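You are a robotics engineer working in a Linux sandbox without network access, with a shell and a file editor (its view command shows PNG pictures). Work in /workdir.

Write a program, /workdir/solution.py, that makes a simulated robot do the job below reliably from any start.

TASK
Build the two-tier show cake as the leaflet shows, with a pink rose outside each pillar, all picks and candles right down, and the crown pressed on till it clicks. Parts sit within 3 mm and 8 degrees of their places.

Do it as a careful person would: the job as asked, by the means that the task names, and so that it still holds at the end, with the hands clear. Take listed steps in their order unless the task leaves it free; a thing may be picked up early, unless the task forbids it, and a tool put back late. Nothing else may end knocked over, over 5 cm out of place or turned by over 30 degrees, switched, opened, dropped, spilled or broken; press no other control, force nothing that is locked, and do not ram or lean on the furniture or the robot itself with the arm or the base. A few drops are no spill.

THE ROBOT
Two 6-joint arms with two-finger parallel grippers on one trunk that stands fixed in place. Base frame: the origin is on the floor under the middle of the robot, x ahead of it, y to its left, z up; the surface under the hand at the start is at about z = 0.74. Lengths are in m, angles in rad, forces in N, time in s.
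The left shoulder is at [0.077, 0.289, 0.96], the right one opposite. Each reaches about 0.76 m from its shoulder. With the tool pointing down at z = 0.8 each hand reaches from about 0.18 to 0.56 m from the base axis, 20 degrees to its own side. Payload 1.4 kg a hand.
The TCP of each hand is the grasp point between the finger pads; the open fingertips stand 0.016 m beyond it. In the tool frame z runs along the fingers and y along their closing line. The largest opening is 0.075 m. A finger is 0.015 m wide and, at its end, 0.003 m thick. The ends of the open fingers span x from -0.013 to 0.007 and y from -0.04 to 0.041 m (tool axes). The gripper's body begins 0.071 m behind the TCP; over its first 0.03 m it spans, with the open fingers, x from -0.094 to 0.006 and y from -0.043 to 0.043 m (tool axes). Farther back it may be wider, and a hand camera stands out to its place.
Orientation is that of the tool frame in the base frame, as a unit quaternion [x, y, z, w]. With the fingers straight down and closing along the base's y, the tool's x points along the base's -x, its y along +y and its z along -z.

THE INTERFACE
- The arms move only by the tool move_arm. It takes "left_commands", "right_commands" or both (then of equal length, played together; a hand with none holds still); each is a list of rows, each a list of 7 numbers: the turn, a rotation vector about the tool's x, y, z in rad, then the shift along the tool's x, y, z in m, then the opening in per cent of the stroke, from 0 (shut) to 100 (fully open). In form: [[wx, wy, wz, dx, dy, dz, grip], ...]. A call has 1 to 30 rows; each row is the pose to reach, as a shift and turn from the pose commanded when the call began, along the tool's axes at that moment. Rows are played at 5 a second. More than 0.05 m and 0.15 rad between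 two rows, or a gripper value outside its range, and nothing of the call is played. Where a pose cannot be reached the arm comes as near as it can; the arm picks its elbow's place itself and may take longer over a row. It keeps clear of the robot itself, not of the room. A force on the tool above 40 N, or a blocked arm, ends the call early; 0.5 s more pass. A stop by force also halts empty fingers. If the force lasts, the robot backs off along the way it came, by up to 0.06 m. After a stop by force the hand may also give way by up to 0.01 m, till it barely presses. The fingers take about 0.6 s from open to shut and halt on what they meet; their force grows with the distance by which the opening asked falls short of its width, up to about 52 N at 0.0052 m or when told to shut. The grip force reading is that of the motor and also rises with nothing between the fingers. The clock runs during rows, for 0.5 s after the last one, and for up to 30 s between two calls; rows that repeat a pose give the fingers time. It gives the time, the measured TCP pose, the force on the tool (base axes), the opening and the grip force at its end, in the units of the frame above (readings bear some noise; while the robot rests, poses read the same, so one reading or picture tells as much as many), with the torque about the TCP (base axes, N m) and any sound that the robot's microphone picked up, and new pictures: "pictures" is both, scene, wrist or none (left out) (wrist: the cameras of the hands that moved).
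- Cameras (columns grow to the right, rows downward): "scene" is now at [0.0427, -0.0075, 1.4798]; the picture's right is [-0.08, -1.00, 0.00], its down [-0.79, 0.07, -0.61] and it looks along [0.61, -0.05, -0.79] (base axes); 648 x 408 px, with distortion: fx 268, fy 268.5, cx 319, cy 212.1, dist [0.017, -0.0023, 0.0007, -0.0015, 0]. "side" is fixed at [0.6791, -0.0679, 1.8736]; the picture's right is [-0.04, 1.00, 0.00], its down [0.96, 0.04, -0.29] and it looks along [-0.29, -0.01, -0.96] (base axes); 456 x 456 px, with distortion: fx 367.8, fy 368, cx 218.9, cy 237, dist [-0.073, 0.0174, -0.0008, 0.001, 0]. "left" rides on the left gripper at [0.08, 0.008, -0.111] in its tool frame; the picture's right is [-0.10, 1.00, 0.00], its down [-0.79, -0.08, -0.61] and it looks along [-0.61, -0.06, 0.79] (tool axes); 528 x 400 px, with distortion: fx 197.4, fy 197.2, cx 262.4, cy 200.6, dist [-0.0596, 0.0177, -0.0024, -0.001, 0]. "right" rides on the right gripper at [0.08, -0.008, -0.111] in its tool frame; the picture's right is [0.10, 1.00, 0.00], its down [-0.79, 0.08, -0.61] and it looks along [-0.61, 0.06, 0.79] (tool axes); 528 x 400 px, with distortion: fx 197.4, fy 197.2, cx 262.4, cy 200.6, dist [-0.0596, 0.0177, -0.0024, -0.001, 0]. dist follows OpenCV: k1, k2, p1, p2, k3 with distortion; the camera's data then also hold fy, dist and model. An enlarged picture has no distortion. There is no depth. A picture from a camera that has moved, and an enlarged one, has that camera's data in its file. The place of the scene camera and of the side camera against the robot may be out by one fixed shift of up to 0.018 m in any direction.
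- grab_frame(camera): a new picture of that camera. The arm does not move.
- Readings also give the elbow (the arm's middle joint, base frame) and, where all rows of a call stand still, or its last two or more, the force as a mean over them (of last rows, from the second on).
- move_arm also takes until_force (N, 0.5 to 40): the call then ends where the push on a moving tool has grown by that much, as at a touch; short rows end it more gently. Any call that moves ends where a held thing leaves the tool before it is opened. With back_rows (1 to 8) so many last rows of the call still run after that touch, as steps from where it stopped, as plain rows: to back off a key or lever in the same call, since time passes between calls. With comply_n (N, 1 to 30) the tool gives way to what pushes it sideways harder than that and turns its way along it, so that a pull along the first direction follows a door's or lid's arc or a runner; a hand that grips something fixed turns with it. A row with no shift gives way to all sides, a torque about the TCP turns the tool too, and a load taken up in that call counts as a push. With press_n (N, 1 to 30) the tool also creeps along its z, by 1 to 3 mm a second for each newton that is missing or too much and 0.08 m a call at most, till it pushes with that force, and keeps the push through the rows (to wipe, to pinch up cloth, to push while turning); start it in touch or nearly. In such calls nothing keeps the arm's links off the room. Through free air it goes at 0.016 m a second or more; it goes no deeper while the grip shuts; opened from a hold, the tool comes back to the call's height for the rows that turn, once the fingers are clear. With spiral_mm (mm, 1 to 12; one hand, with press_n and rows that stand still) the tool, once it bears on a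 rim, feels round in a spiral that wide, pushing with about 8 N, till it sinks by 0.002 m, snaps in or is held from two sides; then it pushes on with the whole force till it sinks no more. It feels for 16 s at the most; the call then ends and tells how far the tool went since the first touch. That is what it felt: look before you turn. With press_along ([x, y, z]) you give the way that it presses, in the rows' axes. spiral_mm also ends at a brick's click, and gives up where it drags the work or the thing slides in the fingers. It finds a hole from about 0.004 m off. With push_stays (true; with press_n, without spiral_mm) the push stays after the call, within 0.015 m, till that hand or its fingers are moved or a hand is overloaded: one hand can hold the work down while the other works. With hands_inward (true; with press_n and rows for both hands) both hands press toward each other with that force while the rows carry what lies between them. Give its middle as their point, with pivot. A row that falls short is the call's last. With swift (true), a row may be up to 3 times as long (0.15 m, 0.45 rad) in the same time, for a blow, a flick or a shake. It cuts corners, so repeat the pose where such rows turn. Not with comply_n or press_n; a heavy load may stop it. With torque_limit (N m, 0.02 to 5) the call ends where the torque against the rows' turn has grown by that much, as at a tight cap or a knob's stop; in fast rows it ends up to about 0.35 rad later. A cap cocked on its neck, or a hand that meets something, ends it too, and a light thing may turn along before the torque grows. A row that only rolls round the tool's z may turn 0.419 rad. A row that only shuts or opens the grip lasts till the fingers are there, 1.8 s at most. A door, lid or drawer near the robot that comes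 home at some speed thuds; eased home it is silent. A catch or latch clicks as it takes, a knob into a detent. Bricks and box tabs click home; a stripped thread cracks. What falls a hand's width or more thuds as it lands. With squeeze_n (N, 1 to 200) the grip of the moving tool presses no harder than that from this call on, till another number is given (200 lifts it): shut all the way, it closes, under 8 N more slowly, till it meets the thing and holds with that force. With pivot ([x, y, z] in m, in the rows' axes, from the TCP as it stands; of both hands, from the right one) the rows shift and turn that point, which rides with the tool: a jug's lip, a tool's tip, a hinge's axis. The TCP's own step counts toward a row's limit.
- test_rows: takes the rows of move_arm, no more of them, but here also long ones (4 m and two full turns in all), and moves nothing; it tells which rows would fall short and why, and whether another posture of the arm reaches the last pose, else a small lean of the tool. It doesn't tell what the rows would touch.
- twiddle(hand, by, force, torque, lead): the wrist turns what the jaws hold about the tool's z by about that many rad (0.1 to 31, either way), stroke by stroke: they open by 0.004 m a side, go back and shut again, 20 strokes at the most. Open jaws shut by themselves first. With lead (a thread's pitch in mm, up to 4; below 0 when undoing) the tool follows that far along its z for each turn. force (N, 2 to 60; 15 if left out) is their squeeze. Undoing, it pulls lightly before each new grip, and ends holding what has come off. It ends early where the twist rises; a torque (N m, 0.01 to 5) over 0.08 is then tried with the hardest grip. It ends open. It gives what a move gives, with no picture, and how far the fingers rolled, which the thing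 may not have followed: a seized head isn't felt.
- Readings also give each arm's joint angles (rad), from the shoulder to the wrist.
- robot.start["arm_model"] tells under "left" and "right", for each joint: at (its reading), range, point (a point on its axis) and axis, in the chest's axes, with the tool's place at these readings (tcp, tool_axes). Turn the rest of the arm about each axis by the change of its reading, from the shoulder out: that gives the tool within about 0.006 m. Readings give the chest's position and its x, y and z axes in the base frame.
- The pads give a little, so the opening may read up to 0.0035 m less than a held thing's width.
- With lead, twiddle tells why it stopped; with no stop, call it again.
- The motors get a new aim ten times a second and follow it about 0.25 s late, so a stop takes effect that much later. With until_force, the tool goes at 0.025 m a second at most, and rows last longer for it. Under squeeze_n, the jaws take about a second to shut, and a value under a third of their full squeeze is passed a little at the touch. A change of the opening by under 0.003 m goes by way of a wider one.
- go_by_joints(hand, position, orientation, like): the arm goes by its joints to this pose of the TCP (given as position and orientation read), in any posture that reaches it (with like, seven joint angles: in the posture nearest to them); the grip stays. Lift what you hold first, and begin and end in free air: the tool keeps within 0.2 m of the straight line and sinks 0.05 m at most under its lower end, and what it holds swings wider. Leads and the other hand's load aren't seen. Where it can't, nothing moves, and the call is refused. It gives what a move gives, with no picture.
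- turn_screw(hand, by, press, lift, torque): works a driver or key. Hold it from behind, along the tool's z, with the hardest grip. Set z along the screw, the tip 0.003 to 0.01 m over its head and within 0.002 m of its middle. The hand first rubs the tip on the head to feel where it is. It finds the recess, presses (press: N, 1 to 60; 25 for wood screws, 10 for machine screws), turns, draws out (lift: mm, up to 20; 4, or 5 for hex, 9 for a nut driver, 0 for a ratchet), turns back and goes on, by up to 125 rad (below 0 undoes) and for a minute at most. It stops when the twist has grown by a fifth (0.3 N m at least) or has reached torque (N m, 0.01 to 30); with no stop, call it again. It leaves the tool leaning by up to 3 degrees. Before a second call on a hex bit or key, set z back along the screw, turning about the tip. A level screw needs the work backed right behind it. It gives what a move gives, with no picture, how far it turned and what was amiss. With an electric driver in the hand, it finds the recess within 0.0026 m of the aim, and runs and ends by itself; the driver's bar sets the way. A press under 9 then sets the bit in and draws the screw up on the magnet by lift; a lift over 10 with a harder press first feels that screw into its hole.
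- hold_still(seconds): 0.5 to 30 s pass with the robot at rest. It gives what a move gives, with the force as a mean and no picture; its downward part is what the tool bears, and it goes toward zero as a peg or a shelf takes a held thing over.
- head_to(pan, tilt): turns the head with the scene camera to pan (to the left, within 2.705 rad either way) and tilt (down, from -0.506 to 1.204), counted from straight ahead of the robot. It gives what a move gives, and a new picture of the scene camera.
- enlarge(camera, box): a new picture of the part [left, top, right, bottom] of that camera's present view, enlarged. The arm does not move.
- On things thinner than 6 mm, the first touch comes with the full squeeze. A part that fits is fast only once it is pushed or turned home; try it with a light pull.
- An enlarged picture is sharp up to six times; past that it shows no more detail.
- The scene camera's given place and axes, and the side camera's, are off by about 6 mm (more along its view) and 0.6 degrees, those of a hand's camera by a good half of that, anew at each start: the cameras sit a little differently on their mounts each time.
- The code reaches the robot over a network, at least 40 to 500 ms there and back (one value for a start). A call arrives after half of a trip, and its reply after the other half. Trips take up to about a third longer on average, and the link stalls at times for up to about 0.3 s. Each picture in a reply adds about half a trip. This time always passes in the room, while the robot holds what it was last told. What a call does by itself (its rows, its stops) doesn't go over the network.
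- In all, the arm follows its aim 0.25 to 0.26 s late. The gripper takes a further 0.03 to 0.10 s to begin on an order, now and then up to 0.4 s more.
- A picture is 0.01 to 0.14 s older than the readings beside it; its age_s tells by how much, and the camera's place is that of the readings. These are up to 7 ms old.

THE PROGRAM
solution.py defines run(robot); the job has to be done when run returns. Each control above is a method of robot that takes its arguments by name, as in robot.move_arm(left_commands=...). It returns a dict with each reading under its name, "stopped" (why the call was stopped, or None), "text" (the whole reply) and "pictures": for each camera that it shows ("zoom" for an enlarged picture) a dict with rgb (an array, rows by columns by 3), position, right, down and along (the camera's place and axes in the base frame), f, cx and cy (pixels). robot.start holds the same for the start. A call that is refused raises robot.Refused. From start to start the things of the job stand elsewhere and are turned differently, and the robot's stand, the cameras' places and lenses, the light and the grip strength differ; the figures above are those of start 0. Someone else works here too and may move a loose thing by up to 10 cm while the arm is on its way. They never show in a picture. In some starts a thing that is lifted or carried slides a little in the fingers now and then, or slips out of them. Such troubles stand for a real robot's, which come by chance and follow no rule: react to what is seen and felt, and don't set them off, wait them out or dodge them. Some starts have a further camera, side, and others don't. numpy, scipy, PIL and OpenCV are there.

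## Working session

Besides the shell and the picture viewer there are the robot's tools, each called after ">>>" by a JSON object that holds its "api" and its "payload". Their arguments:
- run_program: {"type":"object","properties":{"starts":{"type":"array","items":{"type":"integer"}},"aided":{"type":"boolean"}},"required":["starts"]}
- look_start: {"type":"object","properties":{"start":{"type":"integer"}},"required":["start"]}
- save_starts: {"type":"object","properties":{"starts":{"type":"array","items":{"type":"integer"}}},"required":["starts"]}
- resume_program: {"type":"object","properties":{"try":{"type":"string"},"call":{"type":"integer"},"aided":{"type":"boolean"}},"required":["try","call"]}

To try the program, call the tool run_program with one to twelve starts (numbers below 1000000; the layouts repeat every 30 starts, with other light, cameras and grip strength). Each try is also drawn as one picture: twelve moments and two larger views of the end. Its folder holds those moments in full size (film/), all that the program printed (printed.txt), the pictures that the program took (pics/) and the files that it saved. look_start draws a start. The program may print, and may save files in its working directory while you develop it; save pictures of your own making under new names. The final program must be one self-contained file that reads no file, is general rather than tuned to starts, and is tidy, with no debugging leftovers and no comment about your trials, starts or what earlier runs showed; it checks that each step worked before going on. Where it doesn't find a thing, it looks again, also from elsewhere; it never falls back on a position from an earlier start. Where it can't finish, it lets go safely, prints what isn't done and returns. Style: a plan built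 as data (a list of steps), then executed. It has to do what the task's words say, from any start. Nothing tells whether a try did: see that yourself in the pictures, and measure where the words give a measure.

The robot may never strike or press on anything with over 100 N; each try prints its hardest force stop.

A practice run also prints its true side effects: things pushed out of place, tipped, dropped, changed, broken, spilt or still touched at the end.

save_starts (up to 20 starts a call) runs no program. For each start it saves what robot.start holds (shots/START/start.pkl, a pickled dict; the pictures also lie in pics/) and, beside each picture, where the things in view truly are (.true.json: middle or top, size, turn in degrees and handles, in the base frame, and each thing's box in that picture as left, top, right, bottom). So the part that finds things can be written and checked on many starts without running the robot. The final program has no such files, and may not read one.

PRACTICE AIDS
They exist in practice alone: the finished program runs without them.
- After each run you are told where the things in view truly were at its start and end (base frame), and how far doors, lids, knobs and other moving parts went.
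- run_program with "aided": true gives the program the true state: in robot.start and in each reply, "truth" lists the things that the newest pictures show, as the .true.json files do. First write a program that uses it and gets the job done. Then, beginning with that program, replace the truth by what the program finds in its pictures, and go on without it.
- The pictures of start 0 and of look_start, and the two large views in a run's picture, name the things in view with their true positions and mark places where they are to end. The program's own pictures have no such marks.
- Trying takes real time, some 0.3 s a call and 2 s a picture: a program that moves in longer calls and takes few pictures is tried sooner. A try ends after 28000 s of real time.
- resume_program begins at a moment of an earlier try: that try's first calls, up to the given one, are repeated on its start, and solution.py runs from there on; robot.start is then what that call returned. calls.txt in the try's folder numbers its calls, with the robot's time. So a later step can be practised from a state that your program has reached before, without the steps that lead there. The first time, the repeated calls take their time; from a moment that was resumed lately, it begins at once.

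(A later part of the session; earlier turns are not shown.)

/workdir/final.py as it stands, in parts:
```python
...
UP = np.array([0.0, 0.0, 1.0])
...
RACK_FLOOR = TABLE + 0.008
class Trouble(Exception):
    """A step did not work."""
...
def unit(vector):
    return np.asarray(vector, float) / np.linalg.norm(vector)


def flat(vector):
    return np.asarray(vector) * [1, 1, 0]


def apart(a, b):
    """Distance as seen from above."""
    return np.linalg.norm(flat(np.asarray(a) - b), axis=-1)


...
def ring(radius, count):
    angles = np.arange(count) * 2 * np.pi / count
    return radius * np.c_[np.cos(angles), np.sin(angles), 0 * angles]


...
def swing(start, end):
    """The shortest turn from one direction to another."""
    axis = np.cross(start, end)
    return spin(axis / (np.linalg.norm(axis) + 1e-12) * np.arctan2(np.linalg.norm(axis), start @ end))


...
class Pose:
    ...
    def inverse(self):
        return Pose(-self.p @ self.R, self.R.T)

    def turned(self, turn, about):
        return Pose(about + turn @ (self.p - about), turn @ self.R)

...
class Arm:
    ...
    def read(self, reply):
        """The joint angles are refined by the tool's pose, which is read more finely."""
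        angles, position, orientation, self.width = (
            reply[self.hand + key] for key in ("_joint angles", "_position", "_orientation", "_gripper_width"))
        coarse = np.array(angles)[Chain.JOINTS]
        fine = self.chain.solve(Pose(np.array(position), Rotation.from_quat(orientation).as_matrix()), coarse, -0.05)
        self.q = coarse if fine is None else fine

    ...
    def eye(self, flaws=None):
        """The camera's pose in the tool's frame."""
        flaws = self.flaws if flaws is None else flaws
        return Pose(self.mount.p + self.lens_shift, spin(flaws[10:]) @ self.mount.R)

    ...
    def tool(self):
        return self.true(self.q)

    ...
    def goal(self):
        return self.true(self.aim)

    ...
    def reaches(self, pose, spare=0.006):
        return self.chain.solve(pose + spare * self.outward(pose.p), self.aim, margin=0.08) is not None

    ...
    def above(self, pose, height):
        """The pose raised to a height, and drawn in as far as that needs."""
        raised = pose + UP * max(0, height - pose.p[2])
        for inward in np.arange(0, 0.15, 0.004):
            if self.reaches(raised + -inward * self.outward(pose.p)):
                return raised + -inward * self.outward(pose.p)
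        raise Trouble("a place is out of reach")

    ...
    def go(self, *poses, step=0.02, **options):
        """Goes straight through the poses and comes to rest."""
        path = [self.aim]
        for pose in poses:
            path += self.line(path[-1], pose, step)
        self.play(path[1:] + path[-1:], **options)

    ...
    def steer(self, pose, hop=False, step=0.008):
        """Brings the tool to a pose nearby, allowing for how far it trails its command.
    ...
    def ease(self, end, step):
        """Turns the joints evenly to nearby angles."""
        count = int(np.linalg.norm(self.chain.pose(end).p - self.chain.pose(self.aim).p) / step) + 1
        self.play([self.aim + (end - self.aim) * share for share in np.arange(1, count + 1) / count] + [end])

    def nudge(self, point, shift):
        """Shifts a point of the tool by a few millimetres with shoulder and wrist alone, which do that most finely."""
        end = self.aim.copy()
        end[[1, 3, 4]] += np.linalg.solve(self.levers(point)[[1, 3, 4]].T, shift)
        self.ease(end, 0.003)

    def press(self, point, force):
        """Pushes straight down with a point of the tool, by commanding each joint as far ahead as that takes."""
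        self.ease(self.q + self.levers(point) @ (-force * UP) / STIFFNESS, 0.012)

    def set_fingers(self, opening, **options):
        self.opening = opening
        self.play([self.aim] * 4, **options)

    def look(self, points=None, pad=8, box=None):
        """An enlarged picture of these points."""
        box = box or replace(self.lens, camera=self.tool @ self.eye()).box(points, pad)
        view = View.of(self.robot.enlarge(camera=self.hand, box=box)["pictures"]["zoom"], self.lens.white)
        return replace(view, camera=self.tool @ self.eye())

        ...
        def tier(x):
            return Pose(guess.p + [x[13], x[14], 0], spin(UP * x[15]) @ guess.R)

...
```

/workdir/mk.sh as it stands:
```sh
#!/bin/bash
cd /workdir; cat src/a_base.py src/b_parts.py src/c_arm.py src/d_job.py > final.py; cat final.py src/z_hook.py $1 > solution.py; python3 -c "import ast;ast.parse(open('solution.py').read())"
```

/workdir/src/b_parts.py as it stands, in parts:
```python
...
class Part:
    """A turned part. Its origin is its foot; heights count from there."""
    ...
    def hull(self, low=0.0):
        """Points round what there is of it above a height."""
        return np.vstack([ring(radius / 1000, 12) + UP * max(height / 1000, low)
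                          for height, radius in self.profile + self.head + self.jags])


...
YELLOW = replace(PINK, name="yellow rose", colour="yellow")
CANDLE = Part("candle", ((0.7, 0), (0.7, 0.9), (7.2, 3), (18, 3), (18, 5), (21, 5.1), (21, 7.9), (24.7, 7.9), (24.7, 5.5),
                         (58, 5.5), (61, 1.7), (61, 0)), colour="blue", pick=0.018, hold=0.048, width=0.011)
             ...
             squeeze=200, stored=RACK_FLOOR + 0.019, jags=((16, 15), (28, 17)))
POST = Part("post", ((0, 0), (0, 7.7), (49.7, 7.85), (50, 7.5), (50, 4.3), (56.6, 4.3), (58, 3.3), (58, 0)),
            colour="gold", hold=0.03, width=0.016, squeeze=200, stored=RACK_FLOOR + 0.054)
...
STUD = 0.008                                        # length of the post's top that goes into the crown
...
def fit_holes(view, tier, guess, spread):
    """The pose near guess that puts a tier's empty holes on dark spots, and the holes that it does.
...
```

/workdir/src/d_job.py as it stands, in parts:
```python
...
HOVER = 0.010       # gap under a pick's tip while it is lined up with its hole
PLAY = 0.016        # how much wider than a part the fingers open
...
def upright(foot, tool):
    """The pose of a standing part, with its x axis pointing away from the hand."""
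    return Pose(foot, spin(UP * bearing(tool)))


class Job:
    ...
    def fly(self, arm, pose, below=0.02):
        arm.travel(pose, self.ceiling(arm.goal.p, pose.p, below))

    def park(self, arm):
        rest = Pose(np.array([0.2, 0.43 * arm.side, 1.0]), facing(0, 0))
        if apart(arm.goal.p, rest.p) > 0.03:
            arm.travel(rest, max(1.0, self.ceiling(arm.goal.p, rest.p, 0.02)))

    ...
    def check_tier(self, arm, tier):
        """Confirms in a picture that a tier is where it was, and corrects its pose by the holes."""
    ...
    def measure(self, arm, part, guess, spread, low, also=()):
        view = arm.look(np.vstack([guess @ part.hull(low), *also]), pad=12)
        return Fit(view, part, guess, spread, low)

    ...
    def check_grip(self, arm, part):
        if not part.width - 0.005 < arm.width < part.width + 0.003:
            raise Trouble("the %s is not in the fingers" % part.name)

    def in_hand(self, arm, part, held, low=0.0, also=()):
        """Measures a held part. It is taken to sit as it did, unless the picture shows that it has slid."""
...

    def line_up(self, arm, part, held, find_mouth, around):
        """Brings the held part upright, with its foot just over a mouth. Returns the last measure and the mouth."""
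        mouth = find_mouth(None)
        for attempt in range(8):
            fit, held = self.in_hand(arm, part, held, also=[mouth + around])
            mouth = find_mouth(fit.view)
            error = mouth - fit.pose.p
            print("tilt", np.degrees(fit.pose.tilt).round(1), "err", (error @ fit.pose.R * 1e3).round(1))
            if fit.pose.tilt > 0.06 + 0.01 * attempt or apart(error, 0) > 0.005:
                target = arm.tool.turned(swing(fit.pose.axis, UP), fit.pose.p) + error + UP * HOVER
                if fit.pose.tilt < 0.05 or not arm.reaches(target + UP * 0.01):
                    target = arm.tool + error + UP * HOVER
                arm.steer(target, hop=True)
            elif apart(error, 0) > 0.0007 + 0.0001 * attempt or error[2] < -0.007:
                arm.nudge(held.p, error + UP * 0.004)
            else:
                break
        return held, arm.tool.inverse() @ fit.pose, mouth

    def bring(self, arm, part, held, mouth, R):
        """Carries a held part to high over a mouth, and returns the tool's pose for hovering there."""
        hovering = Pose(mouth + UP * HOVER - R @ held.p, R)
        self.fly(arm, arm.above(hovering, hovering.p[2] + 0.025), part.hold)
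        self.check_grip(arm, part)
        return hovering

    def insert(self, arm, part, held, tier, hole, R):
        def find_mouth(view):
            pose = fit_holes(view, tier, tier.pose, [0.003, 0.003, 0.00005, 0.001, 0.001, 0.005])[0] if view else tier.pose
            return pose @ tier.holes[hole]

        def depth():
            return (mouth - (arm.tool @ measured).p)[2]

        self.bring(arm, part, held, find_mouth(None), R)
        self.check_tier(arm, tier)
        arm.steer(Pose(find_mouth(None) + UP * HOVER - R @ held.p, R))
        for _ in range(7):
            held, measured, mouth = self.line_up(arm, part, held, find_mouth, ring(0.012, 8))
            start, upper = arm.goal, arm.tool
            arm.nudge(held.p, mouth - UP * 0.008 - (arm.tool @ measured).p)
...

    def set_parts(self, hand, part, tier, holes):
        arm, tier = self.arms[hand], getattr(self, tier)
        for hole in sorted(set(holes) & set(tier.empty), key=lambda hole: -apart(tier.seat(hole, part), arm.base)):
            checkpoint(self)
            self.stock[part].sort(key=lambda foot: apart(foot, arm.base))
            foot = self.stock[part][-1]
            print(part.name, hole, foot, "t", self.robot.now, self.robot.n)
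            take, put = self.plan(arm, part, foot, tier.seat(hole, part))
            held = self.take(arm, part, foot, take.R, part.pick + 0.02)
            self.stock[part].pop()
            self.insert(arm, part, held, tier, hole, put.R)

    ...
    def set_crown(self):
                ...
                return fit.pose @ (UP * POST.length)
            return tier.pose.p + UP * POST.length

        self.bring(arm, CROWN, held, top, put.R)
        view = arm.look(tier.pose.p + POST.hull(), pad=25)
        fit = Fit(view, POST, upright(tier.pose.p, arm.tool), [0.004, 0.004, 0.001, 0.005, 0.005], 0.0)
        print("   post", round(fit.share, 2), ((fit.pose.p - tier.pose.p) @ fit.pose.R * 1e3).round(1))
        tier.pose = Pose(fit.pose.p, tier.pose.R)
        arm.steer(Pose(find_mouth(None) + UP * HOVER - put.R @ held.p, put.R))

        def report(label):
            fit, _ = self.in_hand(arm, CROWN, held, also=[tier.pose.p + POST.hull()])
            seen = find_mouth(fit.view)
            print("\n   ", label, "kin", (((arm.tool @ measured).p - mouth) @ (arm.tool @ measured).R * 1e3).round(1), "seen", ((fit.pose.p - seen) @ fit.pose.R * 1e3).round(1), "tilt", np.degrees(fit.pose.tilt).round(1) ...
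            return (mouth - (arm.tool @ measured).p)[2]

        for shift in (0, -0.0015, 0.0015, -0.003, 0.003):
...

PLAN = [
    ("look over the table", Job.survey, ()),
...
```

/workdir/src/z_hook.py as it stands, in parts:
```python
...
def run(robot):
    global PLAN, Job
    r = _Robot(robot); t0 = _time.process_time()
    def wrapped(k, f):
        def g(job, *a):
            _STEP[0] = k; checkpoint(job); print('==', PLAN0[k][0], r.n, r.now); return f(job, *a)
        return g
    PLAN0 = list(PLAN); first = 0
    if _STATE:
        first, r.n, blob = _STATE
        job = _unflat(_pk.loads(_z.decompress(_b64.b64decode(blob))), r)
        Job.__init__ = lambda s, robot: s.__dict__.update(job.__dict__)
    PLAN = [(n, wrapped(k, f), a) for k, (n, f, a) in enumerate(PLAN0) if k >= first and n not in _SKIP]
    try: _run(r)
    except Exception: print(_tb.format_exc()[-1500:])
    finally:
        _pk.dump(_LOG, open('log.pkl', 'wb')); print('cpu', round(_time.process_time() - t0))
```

```bash
cd /workdir; python3 - <<'E'
p='src/b_parts.py'; s=open(p).read()
a=s.index('CANDLE = Part'); b=s.index('POST = Part')
s=s[:a]+'''CANDLE = Part("candle", ((0, 0), (0, 0.9), (6.6, 3), (17.6, 3), (17.6, 5), (20.5, 5.2), (20.5, 8), (24.3, 8), (24.3, 5.6),
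                         (58, 5.6), (61, 1.7), (61, 0)), colour="blue", pick=0.018, hold=0.048, width=0.011)
CROWN = Part("crown", ((0.7, 0), (0.7, 13.9), (1.2, 14.8), (2.2, 15.1), (3.1, 14.7), (3.5, 13.5), (8.3, 13.5), (12.4, 14.1),
                       (16.6, 14.8), (21.6, 11.8), (23.4, 10), (23.8, 0)), colour="red", hold=0.017, width=0.028,
             squeeze=200, stored=RACK_FLOOR + 0.018, jags=((16.6, 15.5), (29, 17.6)))
'''+s[b:]
open(p,'w').write(s)
p='src/d_job.py'; s=open(p).read()
a=s.index("    def line_up("); b=s.index("    def set_parts(")
s=s[:a]+'''    def line_up(self, arm, part, held, find_mouth, around):
        """Brings the held part upright, with its foot just over a mouth.

        Returns how the part is held, its foot in the tool's frame as last seen, and the mouth.
        """
        mouth = find_mouth(None)
        for attempt in range(8):
            fit, held = self.in_hand(arm, part, held, also=[mouth + around])
            mouth = find_mouth(fit.view)
            error = mouth - fit.pose.p
            print("tilt", np.degrees(fit.pose.tilt).round(1), "err", (error @ fit.pose.R * 1e3).round(1))
            if fit.pose.tilt > 0.06 + 0.01 * attempt or apart(error, 0) > 0.005:
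                target = arm.tool.turned(swing(fit.pose.axis, UP), fit.pose.p) + error + UP * HOVER
                if fit.pose.tilt < 0.05 or not arm.reaches(target + UP * 0.01):
                    target = arm.tool + error + UP * HOVER
                arm.steer(target, hop=True)
            elif apart(error, 0) > 0.0007 + 0.0002 * attempt or error[2] < -0.008:
                arm.nudge(held.p, error + UP * 0.004)
            else:
                break
        return held, arm.tool.inverse() @ fit.pose.p, mouth

    def bring(self, arm, part, held, mouth, R):
        """Carries a held part to high over a mouth."""
        hovering = Pose(mouth + UP * HOVER - R @ held.p, R)
        self.fly(arm, arm.above(hovering, hovering.p[2] + 0.025), part.hold)
        self.check_grip(arm, part)

    def enter(self, arm, part, held, R, find_mouth, around, length):
        """Lowers a held part into or onto a mouth by its whole length, trying a little nearer and farther if need be.

        Returns its foot in the tool's frame, and the mouth.
        """
        rise = 0.0
        for shift in (0, 0, -0.0015, 0.0015, -0.003, 0.003, 0):
            def aim(view):
                seen = find_mouth(view)
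                sight = arm.tool @ arm.eye().p - seen
                return seen + sight * rise / sight[2] - shift * unit(flat(sight))

            def depth():
                return (mouth - arm.tool @ foot)[2]

            arm.steer(Pose(aim(None) + UP * HOVER - R @ held.p, R))
            held, foot, mouth = self.line_up(arm, part, held, aim, around)
            R = swing((arm.tool @ held).axis, UP) @ arm.tool.R if (arm.tool @ held).tilt < 0.06 else arm.tool.R
            R = R if arm.reaches(Pose(mouth + UP * HOVER - R @ foot, R)) else arm.tool.R
            arm.nudge(foot, mouth - UP * 0.008 - arm.tool @ foot)
            touch = depth()
            print("   depth", round(depth() * 1e3, 1), ((arm.tool @ foot - mouth) @ (arm.tool @ held).R * 1e3).round(1)[:2], end="")
            if depth() < 0.004:
                arm.nudge(foot, -UP * 0.006)
                print(" then", round(depth() * 1e3, 1), end="")
            if depth() > 0.0035:
                arm.steer(Pose(mouth - UP * (length + 0.003) - R @ foot, R), step=0.005)
                print(" full", round(depth() * 1e3, 1), "off", ((arm.tool @ foot - mouth) @ (arm.tool @ held).R * 1e3).round(1)[:2])
                if depth() > length - 0.005:
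                    return foot, mouth
            print("   BLOCKED")
            arm.look(np.vstack([mouth + ring(0.012, 8), mouth + UP * 0.03]))
            rise -= touch if -0.005 < touch < 0.001 else 0
            arm.go(arm.above(arm.tool, arm.tool.p[2] + depth() + 0.03), step=0.008)
        raise Trouble("the %s does not go into its place" % part.name)

    def push_home(self, arm, foot, forces, sound=None):
        """Presses a held part down, harder each time until a sound is heard, and relaxes again."""
        relaxed = (arm.aim + arm.q) / 2
        for force in forces:
            if not (sound and sound in arm.heard):
                z = (arm.tool @ foot)[2]
                arm.press(foot, force)
                print("   pressed", force, round(((arm.tool @ foot)[2] - z) * 1e3, 1))
        arm.ease(relaxed, 0.012)

    def insert(self, arm, part, held, tier, hole, R):
        def find_mouth(view):
            pose = fit_holes(view, tier, tier.pose, [0.003, 0.003, 0.00005, 0.001, 0.001, 0.005])[0] if view else tier.pose
            return pose @ tier.holes[hole]

        self.bring(arm, part, held, find_mouth(None), R)
        self.check_tier(arm, tier)
        foot, mouth = self.enter(arm, part, held, R, find_mouth, ring(0.012, 8), part.pick)
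        self.push_home(arm, foot, [3])
        arm.set_fingers(part.width + PLAY)
        tier.parts[hole] = part
        seat = mouth - UP * part.pick
        fit = self.measure(arm, part, upright(seat, arm.tool), [0.0007, 0.0015, 0.003, 0.02, 0.02], part.pick)
        print("   seated", round(fit.share, 2), ((fit.pose.p - seat) @ fit.pose.R * 1e3).round(1))
        arm.go(arm.above(arm.goal, arm.goal.p[2] + 0.04), step=0.012)

'''+s[b:]
a=s.index("        arm.steer(Pose(find_mouth(None) + UP * HOVER - put.R"); b=s.index("PLAN = [")
s=s[:a]+'''        arm.heard = ""
        foot, mouth = self.enter(arm, CROWN, held, put.R, find_mouth, POST.hull() - UP * POST.length, STUD - 0.001)
        self.push_home(arm, foot, (3, 5, 8, 12), "snap")
        if "snap" not in arm.heard:
            raise Trouble("the crown did not click")
        arm.set_fingers(CROWN.width + PLAY)
        seat = mouth - UP * STUD
        fit = self.measure(arm, CROWN, upright(seat, arm.tool), [0.002, 0.002, 0.002, 0.02, 0.02], 0, [tier.pose.p + POST.hull()])
        print("   seated", round(fit.share, 2), ((fit.pose.p - find_mouth(fit.view) + UP * STUD) @ fit.pose.R * 1e3).round(1), np.degrees(fit.pose.tilt).round(1))
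        arm.go(arm.above(arm.goal, arm.goal.p[2] + 0.05), step=0.012)
        self.park(arm)


'''+s[b:]
open(p,'w').write(s)
p='src/z_hook.py'; s=open(p).read()
s=s.replace("""    except Exception: print(_tb.format_exc()[-1500:])""","""    except Exception as e:
        print('CRASH', r.n, r.now, repr(e), [(f.name, f.lineno) for f in _tb.extract_tb(e.__traceback__)[2:]])
        try: r.grab_frame(camera='left'); r.grab_frame(camera='right'); r.grab_frame(camera='scene')
        except Exception: pass""")
open(p,'w').write(s)
E
./mk.sh
```

```text
(no output)
```

>>> {"api": "run_program", "payload": {"starts": [2,3,4,5,6,8], "aided": true}}

```text
start 2: the program ran to its end; ended at 64 s after 33 calls; force stops 0; side effects: none; picture: runs/022_start2/film.png
truly, at the start (base frame, m): lower cake tier middle [0.497, 0.01, 0.773], turned -96.0 degrees; pink sugar rose middle [0.368, 0.333, 0.774], turned -96.0 degrees; yellow sugar rose middle [0.362, 0.276, 0.774], turned -96.0 degrees; yellow sugar rose middle [0.357, 0.218, 0.774], turned -96.0 degrees; pink sugar rose middle [0.426, 0.328, 0.774], turned -96.0 degrees; yellow sugar rose middle [0.42, 0.27, 0.774], turned -96.0 degrees; yellow sugar rose middle [0.414, 0.212, 0.774], turned -96.0 degrees; pink sugar rose middle [0.483, 0.322, 0.774], turned -96.0 degrees; yellow sugar rose middle [0.478, 0.265, 0.774], turned -96.0 degrees; yellow sugar rose middle [0.472, 0.207, 0.774], turned -96.0 degrees; cake pillar middle [0.541, 0.317, 0.785], turned -96.0 degrees; cake pillar middle [0.535, 0.259, 0.785], turned -96.0 degrees; cake pillar middle [0.53, 0.201, 0.785], turned -96.0 degrees; upper cake tier middle [0.481, -0.342, 0.804], turned -112.0 degrees; blue cake candle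 middle [0.357, -0.222, 0.778], turned -112.0 degrees; blue cake candle middle [0.341, -0.263, 0.778], turned -112.0 degrees
truly, at the end (base frame, m): lower cake tier middle [0.497, 0.01, 0.773], turned -96.0 degrees; pink sugar rose middle [0.368, 0.333, 0.774], turned -96.0 degrees; yellow sugar rose middle [0.362, 0.276, 0.774], turned -96.0 degrees; yellow sugar rose middle [0.357, 0.218, 0.774], turned -96.0 degrees; pink sugar rose middle [0.426, 0.328, 0.774], turned -96.0 degrees; yellow sugar rose middle [0.42, 0.27, 0.774], turned -96.0 degrees; yellow sugar rose middle [0.414, 0.212, 0.774], turned -96.0 degrees; pink sugar rose middle [0.483, 0.322, 0.774], turned -96.0 degrees; yellow sugar rose middle [0.478, 0.265, 0.774], turned -96.0 degrees; yellow sugar rose middle [0.472, 0.207, 0.774], turned -96.0 degrees; cake pillar middle [0.541, 0.317, 0.785], turned -96.0 degrees; cake pillar middle [0.535, 0.259, 0.785], turned -96.0 degrees; cake pillar middle [0.53, 0.201, 0.785], turned -96.0 degrees; upper cake tier middle [0.481, -0.342, 0.804], turned -112.0 degrees; blue cake candle middle [0.357, -0.222, 0.778], turned -112.0 degrees; blue cake candle middle [0.341, -0.263, 0.778], turned -112.0 degrees
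== look over the table 0 0
== calibrate the arms 10 10.6
   head [0.4995 0.0005 0.806 ] -0.10300557207982163
   head [0.4994 0.0005 0.806 ] -0.10294456533193386
   head [0.4995 0.0005 0.806 ] -0.10300557207982163
   head [0.4995 0.0005 0.806 ] -0.10300557207982163
CRASH 30 61.8 Trouble('the left arm cannot be calibrated') [('g', 1387), ('calibrate', 915), ('calibrate_arm', 910)]
cpu 1

start 3: the program ran to its end; ended at 2 s after 3 calls; force stops 0; side effects: none; picture: runs/022_start3/film.png
truly, at the start (base frame, m): lower cake tier middle [0.486, -0.01, 0.773], turned -85.0 degrees; pink sugar rose middle [0.356, 0.316, 0.774], turned -81.0 degrees; yellow sugar rose middle [0.366, 0.259, 0.774], turned -81.0 degrees; yellow sugar rose middle [0.375, 0.202, 0.774], turned -81.0 degrees; pink sugar rose middle [0.413, 0.326, 0.774], turned -81.0 degrees; yellow sugar rose middle [0.423, 0.269, 0.774], turned -81.0 degrees; yellow sugar rose middle [0.432, 0.211, 0.774], turned -81.0 degrees; pink sugar rose middle [0.47, 0.335, 0.774], turned -81.0 degrees; yellow sugar rose middle [0.48, 0.278, 0.774], turned -81.0 degrees; yellow sugar rose middle [0.489, 0.221, 0.774], turned -81.0 degrees; cake pillar middle [0.528, 0.345, 0.785], turned -81.0 degrees; cake pillar middle [0.537, 0.288, 0.785], turned -81.0 degrees; cake pillar middle [0.547, 0.23, 0.785], turned -81.0 degrees; upper cake tier middle [0.514, -0.287, 0.804], turned -77.0 degrees; blue cake candle middle [0.344, -0.258, 0.778], turned -77.0 degrees; blue cake candle middle [0.354, -0.301, 0.778], turned -77.0 degrees
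truly, at the end (base frame, m): lower cake tier middle [0.486, -0.01, 0.773], turned -85.0 degrees; pink sugar rose middle [0.356, 0.316, 0.774], turned -81.0 degrees; yellow sugar rose middle [0.366, 0.259, 0.774], turned -81.0 degrees; yellow sugar rose middle [0.375, 0.202, 0.774], turned -81.0 degrees; pink sugar rose middle [0.413, 0.326, 0.774], turned -81.0 degrees; yellow sugar rose middle [0.423, 0.269, 0.774], turned -81.0 degrees; yellow sugar rose middle [0.432, 0.211, 0.774], turned -81.0 degrees; pink sugar rose middle [0.47, 0.335, 0.774], turned -81.0 degrees; yellow sugar rose middle [0.48, 0.278, 0.774], turned -81.0 degrees; yellow sugar rose middle [0.489, 0.221, 0.774], turned -81.0 degrees; cake pillar middle [0.528, 0.345, 0.785], turned -81.0 degrees; cake pillar middle [0.537, 0.288, 0.785], turned -81.0 degrees; cake pillar middle [0.547, 0.23, 0.785], turned -81.0 degrees; upper cake tier middle [0.514, -0.287, 0.804], turned -77.0 degrees; blue cake candle middle [0.344, -0.258, 0.778], turned -77.0 degrees; blue cake candle middle [0.354, -0.301, 0.778], turned -77.0 degrees
== look over the table 0 0
CRASH 0 0 Trouble('a place is out of reach') [('g', 1387), ('survey', 868), ('park', 843), ('travel', 687), ('above', 635)]
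cpu 1

start 4: the program ran to its end; ended at 979 s after 597 calls; force stops 0; side effects: none; picture: runs/022_start4/film.png
truly, at the start (base frame, m): lower cake tier middle [0.48, -0.003, 0.773], turned -97.0 degrees; pink sugar rose middle [0.365, 0.307, 0.774], turned -89.0 degrees; yellow sugar rose middle [0.366, 0.249, 0.774], turned -89.0 degrees; yellow sugar rose middle [0.367, 0.191, 0.774], turned -89.0 degrees; pink sugar rose middle [0.423, 0.307, 0.774], turned -89.0 degrees; yellow sugar rose middle [0.424, 0.249, 0.774], turned -89.0 degrees; yellow sugar rose middle [0.425, 0.191, 0.774], turned -89.0 degrees; pink sugar rose middle [0.481, 0.308, 0.774], turned -89.0 degrees; yellow sugar rose middle [0.482, 0.25, 0.774], turned -89.0 degrees; yellow sugar rose middle [0.483, 0.192, 0.774], turned -89.0 degrees; cake pillar middle [0.539, 0.309, 0.785], turned -89.0 degrees; cake pillar middle [0.54, 0.251, 0.785], turned -89.0 degrees; cake pillar middle [0.541, 0.193, 0.785], turned -89.0 degrees; upper cake tier middle [0.537, -0.37, 0.804], turned -114.0 degrees; blue cake candle middle [0.419, -0.244, 0.778], turned -114.0 degrees; blue cake candle middle [0.401, -0.284, 0.778], turned -114.0 degrees
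truly, at the end (base frame, m): lower cake tier middle [0.48, -0.003, 0.773], turned -97.0 degrees; pink sugar rose middle [0.447, 0.075, 0.804], turned -122.0 degrees; yellow sugar rose middle [0.405, 0.036, 0.804], turned -119.0 degrees; yellow sugar rose middle [0.398, -0.022, 0.804], turned -115.0 degrees; pink sugar rose middle [0.429, -0.071, 0.804], turned -67.0 degrees; yellow sugar rose middle [0.506, 0.079, 0.804], turned -88.0 degrees; yellow sugar rose middle [0.552, 0.043, 0.804], turned -92.0 degrees; pink sugar rose middle [0.565, -0.014, 0.804], turned -93.0 degrees; yellow sugar rose middle [0.485, -0.088, 0.804], turned -146.0 degrees; yellow sugar rose middle [0.538, -0.065, 0.804], turned -103.0 degrees; cake pillar middle [0.464, 0.036, 0.815], turned -95.0 degrees; cake pillar middle [0.455, -0.036, 0.815], turned -105.0 degrees; cake pillar middle [0.522, -0.008, 0.815], turned -102.0 degrees; upper cake tier middle [0.481, -0.002, 0.9], turned -97.0 degrees; blue cake candle middle [0.45, 0.023, 0.911], turned -84.0 degrees; blue cake candle middle [0.476, -0.041, 0.91], turned -85.0 degrees
87 [-0.1  0.5  0.5] z 1.1 err [-1.8  0.9  1.4]
   width 0.0104
   tier [1, 2, 3] 3 [-0.1  0.9 -0.6] 1.0 0.8983
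   held 0.62 0.62 moved [ 0.2  0.  -0.2] [-0.1 -0.1] tilt 0.3 err [ -0.1  -0.6 -10. ]
   held 0.59 0.61 moved [ 0.1  0.  -0.3] [-0.1  0.1] tilt 0.5 err [ 0.4 -0.9 -6.1]
   held 0.6 0.61 moved [-0.   0.1 -0.2] [0.  0.2] tilt 0.7 err [ 0.4 -0.9 -4.7]
   depth 3.5 [0.5 0.8] then 10.5 full 17.7 off [0.2 0.1]
   pressed 3 -0.4
   seated 0.82 [-0.3 -0.8  0.3]
candle 3 [ 0.4033 -0.2698  0.748 ] t 846.7 525
   plan 0.0 [28.  0.  0.]
   above 0.86 [ 0.4031 -0.2713  0.7487] [-0.2 -1.5  0.7]
   at 0.87 [ 0.1 -0.3  0.1] z 0.8 err [  0.4  -0.6 -20.5]
   at 0.87 [ 0.3 -0.2  0. ] z 0.8 err [-1.7 -0.7 -0.3]
   width 0.0107
   tier [2, 3] 2 [ 0.6 -1.  -0.1] 1.0 0.8983
   held 0.6 0.6 moved [ 0.6 -0.1  0.2] [0.1 0. ] tilt 0.1 err [  0.1   1.  -11.3]
   held 0.6 0.61 moved [ 0.6 -0.1  0.2] [0.  0.1] tilt 0.2 err [-2.1  1.2 -8.6]
   held 0.61 0.61 moved [ 0.5 -0.1  0.2] [0.1 0.1] tilt 0.5 err [-1.1  0.4 -6.1]
   held 0.63 0.63 moved [ 0.5 -0.1  0.2] [0.1 0. ] tilt 0.9 err [-0.2 -0.3 -3.4]
   depth 8.9 [-0.7  0.4] full 17.7 off [-0.3  0.3]
   pressed 3 -0.8
   seated 0.75 [-0.3 -0.5  0.2]
candle 2 [ 0.3869 -0.3106  0.748 ] t 888.3 551
   plan 0.0 [28.  0.  0.]
   above 0.84 [ 0.386  -0.3124  0.7484] [-0.9 -1.8  0.4]
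   at 0.86 [ 0.3 -0.2  0.2] z 0.6 err [  1.1  -0.3 -19.4]
   at 0.86 [ 0.3 -0.2  0.2] z 0.8 err [-0.9 -0.2  0.8]
   width 0.0105
   tier [2] 1 [-0.9  0.4 -0. ] 0.83 0.8983
   held 0.59 0.6 moved [ 0.2  0.  -0.2] [0.  0.1] tilt 0.1 err [ -1.8  -0.4 -12.6]
   held 0.61 0.63 moved [ 0.3  0.1 -0.2] [0.  0.1] tilt 0.2 err [-0.9 -0.4 -6. ]
   held 0.65 0.66 moved [ 0.4  0.1 -0.2] [0.1 0. ] tilt 0.5 err [-0.4 -0.4 -4.9]
   depth 8.3 [ 0.4 -0.2] full 17.9 off [ 0.5 -1.1]
   pressed 3 -1.2
   seated 0.82 [-0.  -0.4  0.4]
== crown 575 927.5
crown t 927.5 575
   plan 0.0 [28.  0.  0.]
   above 0.69 [ 0.3914 -0.3643  0.7651] [ 1.5 -1.8 -0.9]
   at 0.69 [ 0.7 -1.   0. ] z -0.9 err [ -1.7  -0.7 -19. ]
   at 0.71 [ 0.4 -0.3  0.3] z -0.6 err [ 1.2 -0.2  0.5]
   width 0.0272
   post 0.7 [ 1.7 -0.2 -0.3]
   held 0.58 0.58 moved [ 0.9 -0.  -0.2] [-0.3 -0.1] post 0.54 [-0.1  0.4  0. ] tilt 0.7 err [ 0.   1.  -1.6]
   held 0.57 0.58 moved [ 0.8  0.  -0.2] [-0.2 -0. ] post 0.63 [-0.1  0.4 -0.1] tilt 0.4 err [-0.7  0.2 -5.9]
   depth 5.8 [-0.2 -0.4]   !! 592 967.0 None ['heard: snap']
 full 8.8 off [0.4 0.9]
post 0.39 [-0.4  0.7 -0.2]    seated 0.61 [ 0.6  0.1 -1. ] 0.1
cpu 109

start 5: the program ran to its end; ended at 250 s after 157 calls; force stops 0; side effects: cake pink rose is still touched; picture: runs/022_start5/film.png
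truly, at the start (base frame, m): lower cake tier middle [0.528, -0.015, 0.773], turned -87.0 degrees; pink sugar rose middle [0.37, 0.346, 0.774], turned -93.0 degrees; yellow sugar rose middle [0.368, 0.288, 0.774], turned -93.0 degrees; yellow sugar rose middle [0.365, 0.23, 0.774], turned -93.0 degrees; pink sugar rose middle [0.428, 0.344, 0.774], turned -93.0 degrees; yellow sugar rose middle [0.426, 0.286, 0.774], turned -93.0 degrees; yellow sugar rose middle [0.423, 0.228, 0.774], turned -93.0 degrees; pink sugar rose middle [0.486, 0.341, 0.774], turned -93.0 degrees; yellow sugar rose middle [0.484, 0.283, 0.774], turned -93.0 degrees; yellow sugar rose middle [0.481, 0.225, 0.774], turned -93.0 degrees; cake pillar middle [0.544, 0.339, 0.785], turned -93.0 degrees; cake pillar middle [0.542, 0.281, 0.785], turned -93.0 degrees; cake pillar middle [0.539, 0.223, 0.785], turned -93.0 degrees; upper cake tier middle [0.518, -0.358, 0.804], turned -123.0 degrees; blue cake candle middle [0.421, -0.215, 0.778], turned -123.0 degrees; blue cake candle middle [0.397, -0.252, 0.778], turned -123.0 degrees
truly, at the end (base frame, m): lower cake tier middle [0.528, -0.015, 0.773], turned -87.0 degrees; pink sugar rose middle [0.37, 0.346, 0.774], turned -93.0 degrees; yellow sugar rose middle [0.368, 0.288, 0.774], turned -93.0 degrees; yellow sugar rose middle [0.365, 0.23, 0.774], turned -93.0 degrees; pink sugar rose middle [0.428, 0.344, 0.774], turned -93.0 degrees; yellow sugar rose middle [0.426, 0.286, 0.774], turned -93.0 degrees; yellow sugar rose middle [0.423, 0.228, 0.774], turned -93.0 degrees; pink sugar rose middle [0.608, -0.009, 0.834], turned -68.0 degrees; yellow sugar rose middle [0.484, 0.283, 0.774], turned -93.0 degrees; yellow sugar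 rose middle [0.481, 0.225, 0.774], turned -93.0 degrees; cake pillar middle [0.571, -0.013, 0.815], turned -159.0 degrees; cake pillar middle [0.506, 0.02, 0.815], turned -92.0 degrees; cake pillar middle [0.51, -0.053, 0.815], turned -101.0 degrees; upper cake tier middle [0.518, -0.358, 0.804], turned -123.0 degrees; blue cake candle middle [0.421, -0.215, 0.778], turned -123.0 degrees; blue cake candle middle [0.397, -0.252, 0.778], turned -123.0 degrees
  0.3 -0.6] [ 0.3 -0.5] tilt 1.4 err [ -4.2  -1.2 -11. ]
   held 0.47 0.46 moved [ 0.4  0.3 -0.3] [0.3 0.1] tilt 0.9 err [ 0.3  0.1 -2. ]
   depth 5.7 [-0.2 -0.6] full 29.3 off [0.5 0.8]
   pressed 3 0.3
   seated 0.71 [ 0.6  0.2 -0.3]
pillar 2 [0.5518 0.2259 0.748 ] t 142.6 84
   plan 0.4 [ 32. -20.   0.]
   above 0.89 [0.5524 0.2236 0.7476] [ 0.5 -2.3 -0.4]
   at 0.86 [ 0.5 -1.5  0.4] z 0.0 err [  1.   -2.3 -19.1]
   at 0.79 [ 0.1  0.1 -0.4] z -0.4 err [-0.2 -0.  -0.9]
   width 0.0207
   tier [1, 2, 4, 8, 9, 11] 11 [-0.6  0.6  0.2] 0.75 0.8066
   held 0.58 0.58 moved [0.3 0.2 0. ] [ 0.4 -0.2] tilt 0.7 err [ 0.8 -0.3 -7.7]
   held 0.54 0.54 moved [ 0.3  0.2 -0. ] [ 0.4 -0.1] tilt 0.7 err [-0.2 -0.2 -4.8]
   depth 2.9 [2.4 0.5] then 10.7 full 27.6 off [ 1.3 -0.3]
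   pressed 3 -1.4
   seated 0.73 [ 0.2 -0.8 -0. ]
pillar 1 [0.5549 0.2837 0.748 ] t 178.2 107
   plan 0.6 [ 28. -30.   0.]
   above 0.88 [0.5548 0.2815 0.7477] [-0.1 -2.1 -0.3]
   at 0.88 [ 0.5 -0.4  0.1] z -0.3 err [  1.1  -0.2 -18.8]
   at 0.81 [-0.1 -0.2 -0.1] z -0.4 err [-0.2 -1.2 -1.1]
   at 0.81 [ 0.1 -0.4  0. ] z -0.4 err [-0.2 -0.6 -0.1]
   width 0.0209
   tier [1, 3, 4, 5, 6, 7, 8, 9, 11] 10 [-0.6 -0.4 -1. ] 0.9 0.8056
   held 0.51 0.52 moved [ 0.6  0.5 -0.4] [ 0.6 -0.1] tilt 0.9 err [  0.6  -1.3 -11.7]
   held 0.47 0.47 moved [ 0.7  0.1 -0.5] [ 0.1 -0.1] tilt 0.4 err [-1.2 -0.5 -3.7]
   held 0.45 0.46 moved [ 0.5  0.2 -0.4] [0.2 0. ] tilt 0.7 err [-0.1 -0.5 -3.2]
   depth 7.2 [-0.4  0.6] full 27.9 off [ 0.6 -0.4]
   pressed 3 -0.6
   seated 0.76 [ 0.5 -0.2  0.3]
== pink roses 133 216.2
pink rose 3 [0.5006 0.3439 0.748 ] t 216.2 133
   plan 10.9 [ 44. -40.  20.]
   above 0.94 [0.5018 0.3411 0.7484] [ 1.2 -2.8  0.4]
   at 0.9 [ 0.5 -1.2  0.8] z 1.2 err [  0.9  -3.  -18.2]
   at 0.85 [0.5 0.1 0.1] z 1.4 err [-0.4 -0.3  0.4]
   width 0.0285
   tier [3, 4, 11] 9 [2.3 1.  0.9] 0.75 0.8065
   held 0.45 0.47 moved [-0.2  0.3 -0.2] [0.5 0.1] tilt 0.4 err [ -1.5   3.3 -10.6]
   held 0.51 0.55 moved [-0.3  0.2 -0.4] [0.4 0.3] tilt 1.4 err [-0.2 -2.5 -1.4]
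   held 0.52 0.55 moved [-1.4  0.1 -0.5] [0.3 0.7] tilt 1.6 err [ 2.6 -1.4 -1. ]
   held 0.53 0.56 moved [-1.5  0.1 -0.5] [0.3 0.7] tilt 0.9 err [-3.5  1.5 -2.5]
   held 0.55 0.58 moved [-1.6  0.1 -0.5] [0.2 0.8] tilt 2.1 err [ 5.  -3.  -0.2]
CRASH 154 247.5 Trouble('a place is out of reach') [('g', 1387), ('set_parts', 1161), ('insert', 1142), ('enter', 1105), ('line_up', 1076), ('steer', 699), ('go', 682), ('line', 661), ('joints', 618)]
cpu 33

start 6: the program ran to its end; ended at 994 s after 626 calls; force stops 0; side effects: none; picture: runs/022_start6/film.png
truly, at the start (base frame, m): lower cake tier middle [0.533, 0.005, 0.773], turned -86.0 degrees; pink sugar rose middle [0.369, 0.315, 0.774], turned -91.0 degrees; yellow sugar rose middle [0.368, 0.257, 0.774], turned -91.0 degrees; yellow sugar rose middle [0.367, 0.199, 0.774], turned -91.0 degrees; pink sugar rose middle [0.427, 0.314, 0.774], turned -91.0 degrees; yellow sugar rose middle [0.426, 0.256, 0.774], turned -91.0 degrees; yellow sugar rose middle [0.425, 0.198, 0.774], turned -91.0 degrees; pink sugar rose middle [0.485, 0.313, 0.774], turned -91.0 degrees; yellow sugar rose middle [0.484, 0.255, 0.774], turned -91.0 degrees; yellow sugar rose middle [0.483, 0.197, 0.774], turned -91.0 degrees; cake pillar middle [0.543, 0.312, 0.785], turned -91.0 degrees; cake pillar middle [0.542, 0.254, 0.785], turned -91.0 degrees; cake pillar middle [0.541, 0.196, 0.785], turned -91.0 degrees; upper cake tier middle [0.492, -0.302, 0.804], turned -76.0 degrees; blue cake candle middle [0.321, -0.276, 0.778], turned -76.0 degrees; blue cake candle middle [0.332, -0.318, 0.778], turned -76.0 degrees
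truly, at the end (base frame, m): lower cake tier middle [0.533, 0.005, 0.773], turned -87.0 degrees; pink sugar rose middle [0.486, 0.075, 0.804], turned -123.0 degrees; yellow sugar rose middle [0.452, 0.028, 0.804], turned -117.0 degrees; yellow sugar rose middle [0.455, -0.03, 0.804], turned -113.0 degrees; pink sugar rose middle [0.495, -0.072, 0.804], turned -55.0 degrees; yellow sugar rose middle [0.543, 0.089, 0.804], turned -88.0 degrees; yellow sugar rose middle [0.595, 0.063, 0.804], turned -90.0 degrees; pink sugar rose middle [0.618, 0.009, 0.804], turned -81.0 degrees; yellow sugar rose middle [0.553, -0.078, 0.804], turned -93.0 degrees; yellow sugar rose middle [0.601, -0.047, 0.804], turned -151.0 degrees; cake pillar middle [0.515, -0.033, 0.815], turned -101.0 degrees; cake pillar middle [0.51, 0.04, 0.815], turned -97.0 degrees; cake pillar middle [0.575, 0.007, 0.815], turned -90.0 degrees; upper cake tier middle [0.534, 0.006, 0.9], turned -87.0 degrees; blue cake candle middle [0.501, -0.016, 0.91], turned -49.0 degrees; blue cake candle middle [0.498, 0.024, 0.91], turned -36.0 degrees
[0.5 0.7 0. ] [0.4 0.2] tilt 0.6 err [ 0.2  0.3 -3. ]
   depth 2.0 [0.3 0.9] then 7.1 full 18.2 off [-0.1  0.2]
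   pressed 3 -0.5
   seated 0.75 [ 0.  -0.1 -0.4]
candle 3 [ 0.3416 -0.3094  0.748 ] t 837.4 534
   plan 0.1 [32.  0.  0.]
   above 0.81 [ 0.342  -0.3093  0.7485] [0.3 0.  0.5]
   at 0.86 [ 0.7  0.7 -0.6] z -0.1 err [  0.    0.9 -20.4]
   at 0.88 [ 0.3  0.7 -0.1] z -0.2 err [0.9 0.9 0.1]
   at 0.87 [ 0.2 -0.2 -0.1] z -0.2 err [ 0.  -0.1  0.2]
   width 0.0105
   tier [3, 4] 2 [-0.6  0.4  0.5] 0.67 0.8988
   held 0.55 0.55 moved [ 0.6  0.4 -0.1] [ 0.3 -0.2] tilt 0.3 err [ 0.4 -0.1 -3.8]
   depth 0.1 [ 3.9 -0.5] then 0.3   BLOCKED
   held 0.56 0.56 moved [ 0.7  0.6 -0.2] [ 0.4 -0.3] tilt 0.3 err [ 0.9 -0.3 -7.3]
   held 0.54 0.54 moved [ 0.6  0.5 -0.1] [ 0.3 -0.3] tilt 0.2 err [-0.2 -0.3 -5.8]
   depth 0.2 [3.1 0.6] then 0.3   BLOCKED
   held 0.53 0.54 moved [ 0.5  0.7 -0.1] [ 0.5 -0.2] tilt 0.6 err [ 1.7 -0.8 -6.8]
   held 0.57 0.57 moved [ 0.6  0.7 -0.1] [ 0.5 -0.2] tilt 0.4 err [-1.1 -0.8 -6.3]
   held 0.5 0.51 moved [ 0.5  0.5 -0.1] [0.4 0. ] tilt 0.7 err [-0.2  0.5 -0.2]
   depth 3.3 [ 0.1 -0.5] then 6.8 full 17.9 off [ 1.1 -0.4]
   pressed 3 -0.7
   seated 0.78 [ 0.5 -0.3  0.4]
candle 4 [ 0.3291 -0.2673  0.748 ] t 898.8 576
   plan 0.0 [28.  0.  0.]
   above 0.89 [ 0.3305 -0.2661  0.7478] [ 1.4  1.3 -0.2]
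   at 0.9 [ 0.5  0.9 -0.3] z -0.5 err [ -0.2   1.6 -19.5]
   at 0.88 [0.2 0.5 0. ] z -0.5 err [ 0.2 -1.  -0. ]
   at 0.89 [ 0.  -0.5  0.1] z -0.3 err [ 0.9 -0.6  1.2]
   width 0.0108
   tier [4] 1 [-0.2 -0.5 -0. ] 1.0 0.8988
   held 0.55 0.55 moved [ 0.5  0.5 -0.1] [-0.2 -0.2] tilt 0.9 err [-1.3 -0.6 -4. ]
   held 0.55 0.56 moved [ 0.3  0.5 -0. ] [-0.2 -0.1] tilt 1.0 err [ 0.5 -0.6 -3.9]
   depth 1.2 [1.  0.5] then 8.2 full 18.6 off [0.  0.5]
   pressed 3 -0.7
   seated 0.8 [-0.6  0.2 -0.6]
== crown 602 940.7
crown t 940.7 602
   plan 1.0 [40.  0.  0.]
   above 0.66 [ 0.3915 -0.3903  0.7652] [ 2.4 -0.8 -0.8]
   at 0.66 [ 0.2 -0.3  0.3] z -0.5 err [  0.6  -0.2 -20.2]
   at 0.63 [ 0.4 -0.1  0.1] z -0.4 err [-0.6 -0.1  0.1]
   width 0.0273
   post 0.69 [ 1.7  0.4 -0.1]
   held 0.51 0.51 moved [ 0.7  0.4 -0.1] [-0.4  0.2] post 0.6 [-0.1  0.5 -0.1] tilt 0.8 err [ 0.3 -0.7 -2.8]
   held 0.5 0.51 moved [ 0.6  0.4 -0.2] [-0.4  0.2] post 0.62 [-0.1  0.3 -0.1] tilt 0.8 err [ 0.2 -0.8 -2.9]
   depth -1.1 [0.5 0.2] then 5.3   !! 621 982.1 None ['heard: snap']
 full 8.8 off [-0.2  0.4]
post 0.42 [-0.1 -0.2 -0. ]    seated 0.6 [-0.1 -0.1 -1.3] 0.4
cpu 117

start 8: the program ran to its end; ended at 1 s after 3 calls; force stops 0; side effects: none; picture: runs/022_start8/film.png
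truly, at the start (base frame, m): lower cake tier middle [0.502, -0.019, 0.773], turned -95.0 degrees; pink sugar rose middle [0.368, 0.327, 0.774], turned -94.0 degrees; yellow sugar rose middle [0.364, 0.269, 0.774], turned -94.0 degrees; yellow sugar rose middle [0.36, 0.212, 0.774], turned -94.0 degrees; pink sugar rose middle [0.426, 0.323, 0.774], turned -94.0 degrees; yellow sugar rose middle [0.422, 0.265, 0.774], turned -94.0 degrees; yellow sugar rose middle [0.418, 0.208, 0.774], turned -94.0 degrees; pink sugar rose middle [0.484, 0.319, 0.774], turned -94.0 degrees; yellow sugar rose middle [0.48, 0.262, 0.774], turned -94.0 degrees; yellow sugar rose middle [0.476, 0.204, 0.774], turned -94.0 degrees; cake pillar middle [0.542, 0.316, 0.785], turned -94.0 degrees; cake pillar middle [0.538, 0.258, 0.785], turned -94.0 degrees; cake pillar middle [0.534, 0.2, 0.785], turned -94.0 degrees; upper cake tier middle [0.521, -0.326, 0.804], turned -83.0 degrees; blue cake candle middle [0.355, -0.279, 0.778], turned -83.0 degrees; blue cake candle middle [0.361, -0.323, 0.778], turned -83.0 degrees
truly, at the end (base frame, m): lower cake tier middle [0.502, -0.019, 0.773], turned -95.0 degrees; pink sugar rose middle [0.368, 0.327, 0.774], turned -94.0 degrees; yellow sugar rose middle [0.364, 0.269, 0.774], turned -94.0 degrees; yellow sugar rose middle [0.36, 0.212, 0.774], turned -94.0 degrees; pink sugar rose middle [0.426, 0.323, 0.774], turned -94.0 degrees; yellow sugar rose middle [0.422, 0.265, 0.774], turned -94.0 degrees; yellow sugar rose middle [0.418, 0.208, 0.774], turned -94.0 degrees; pink sugar rose middle [0.484, 0.319, 0.774], turned -94.0 degrees; yellow sugar rose middle [0.48, 0.262, 0.774], turned -94.0 degrees; yellow sugar rose middle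 [0.476, 0.204, 0.774], turned -94.0 degrees; cake pillar middle [0.542, 0.316, 0.785], turned -94.0 degrees; cake pillar middle [0.538, 0.258, 0.785], turned -94.0 degrees; cake pillar middle [0.534, 0.2, 0.785], turned -94.0 degrees; upper cake tier middle [0.521, -0.326, 0.804], turned -83.0 degrees; blue cake candle middle [0.355, -0.279, 0.778], turned -83.0 degrees; blue cake candle middle [0.361, -0.323, 0.778], turned -83.0 degrees
== look over the table 0 0
CRASH 0 0 Trouble('a place is out of reach') [('g', 1387), ('survey', 868), ('park', 843), ('travel', 687), ('above', 635)]
cpu 0
```

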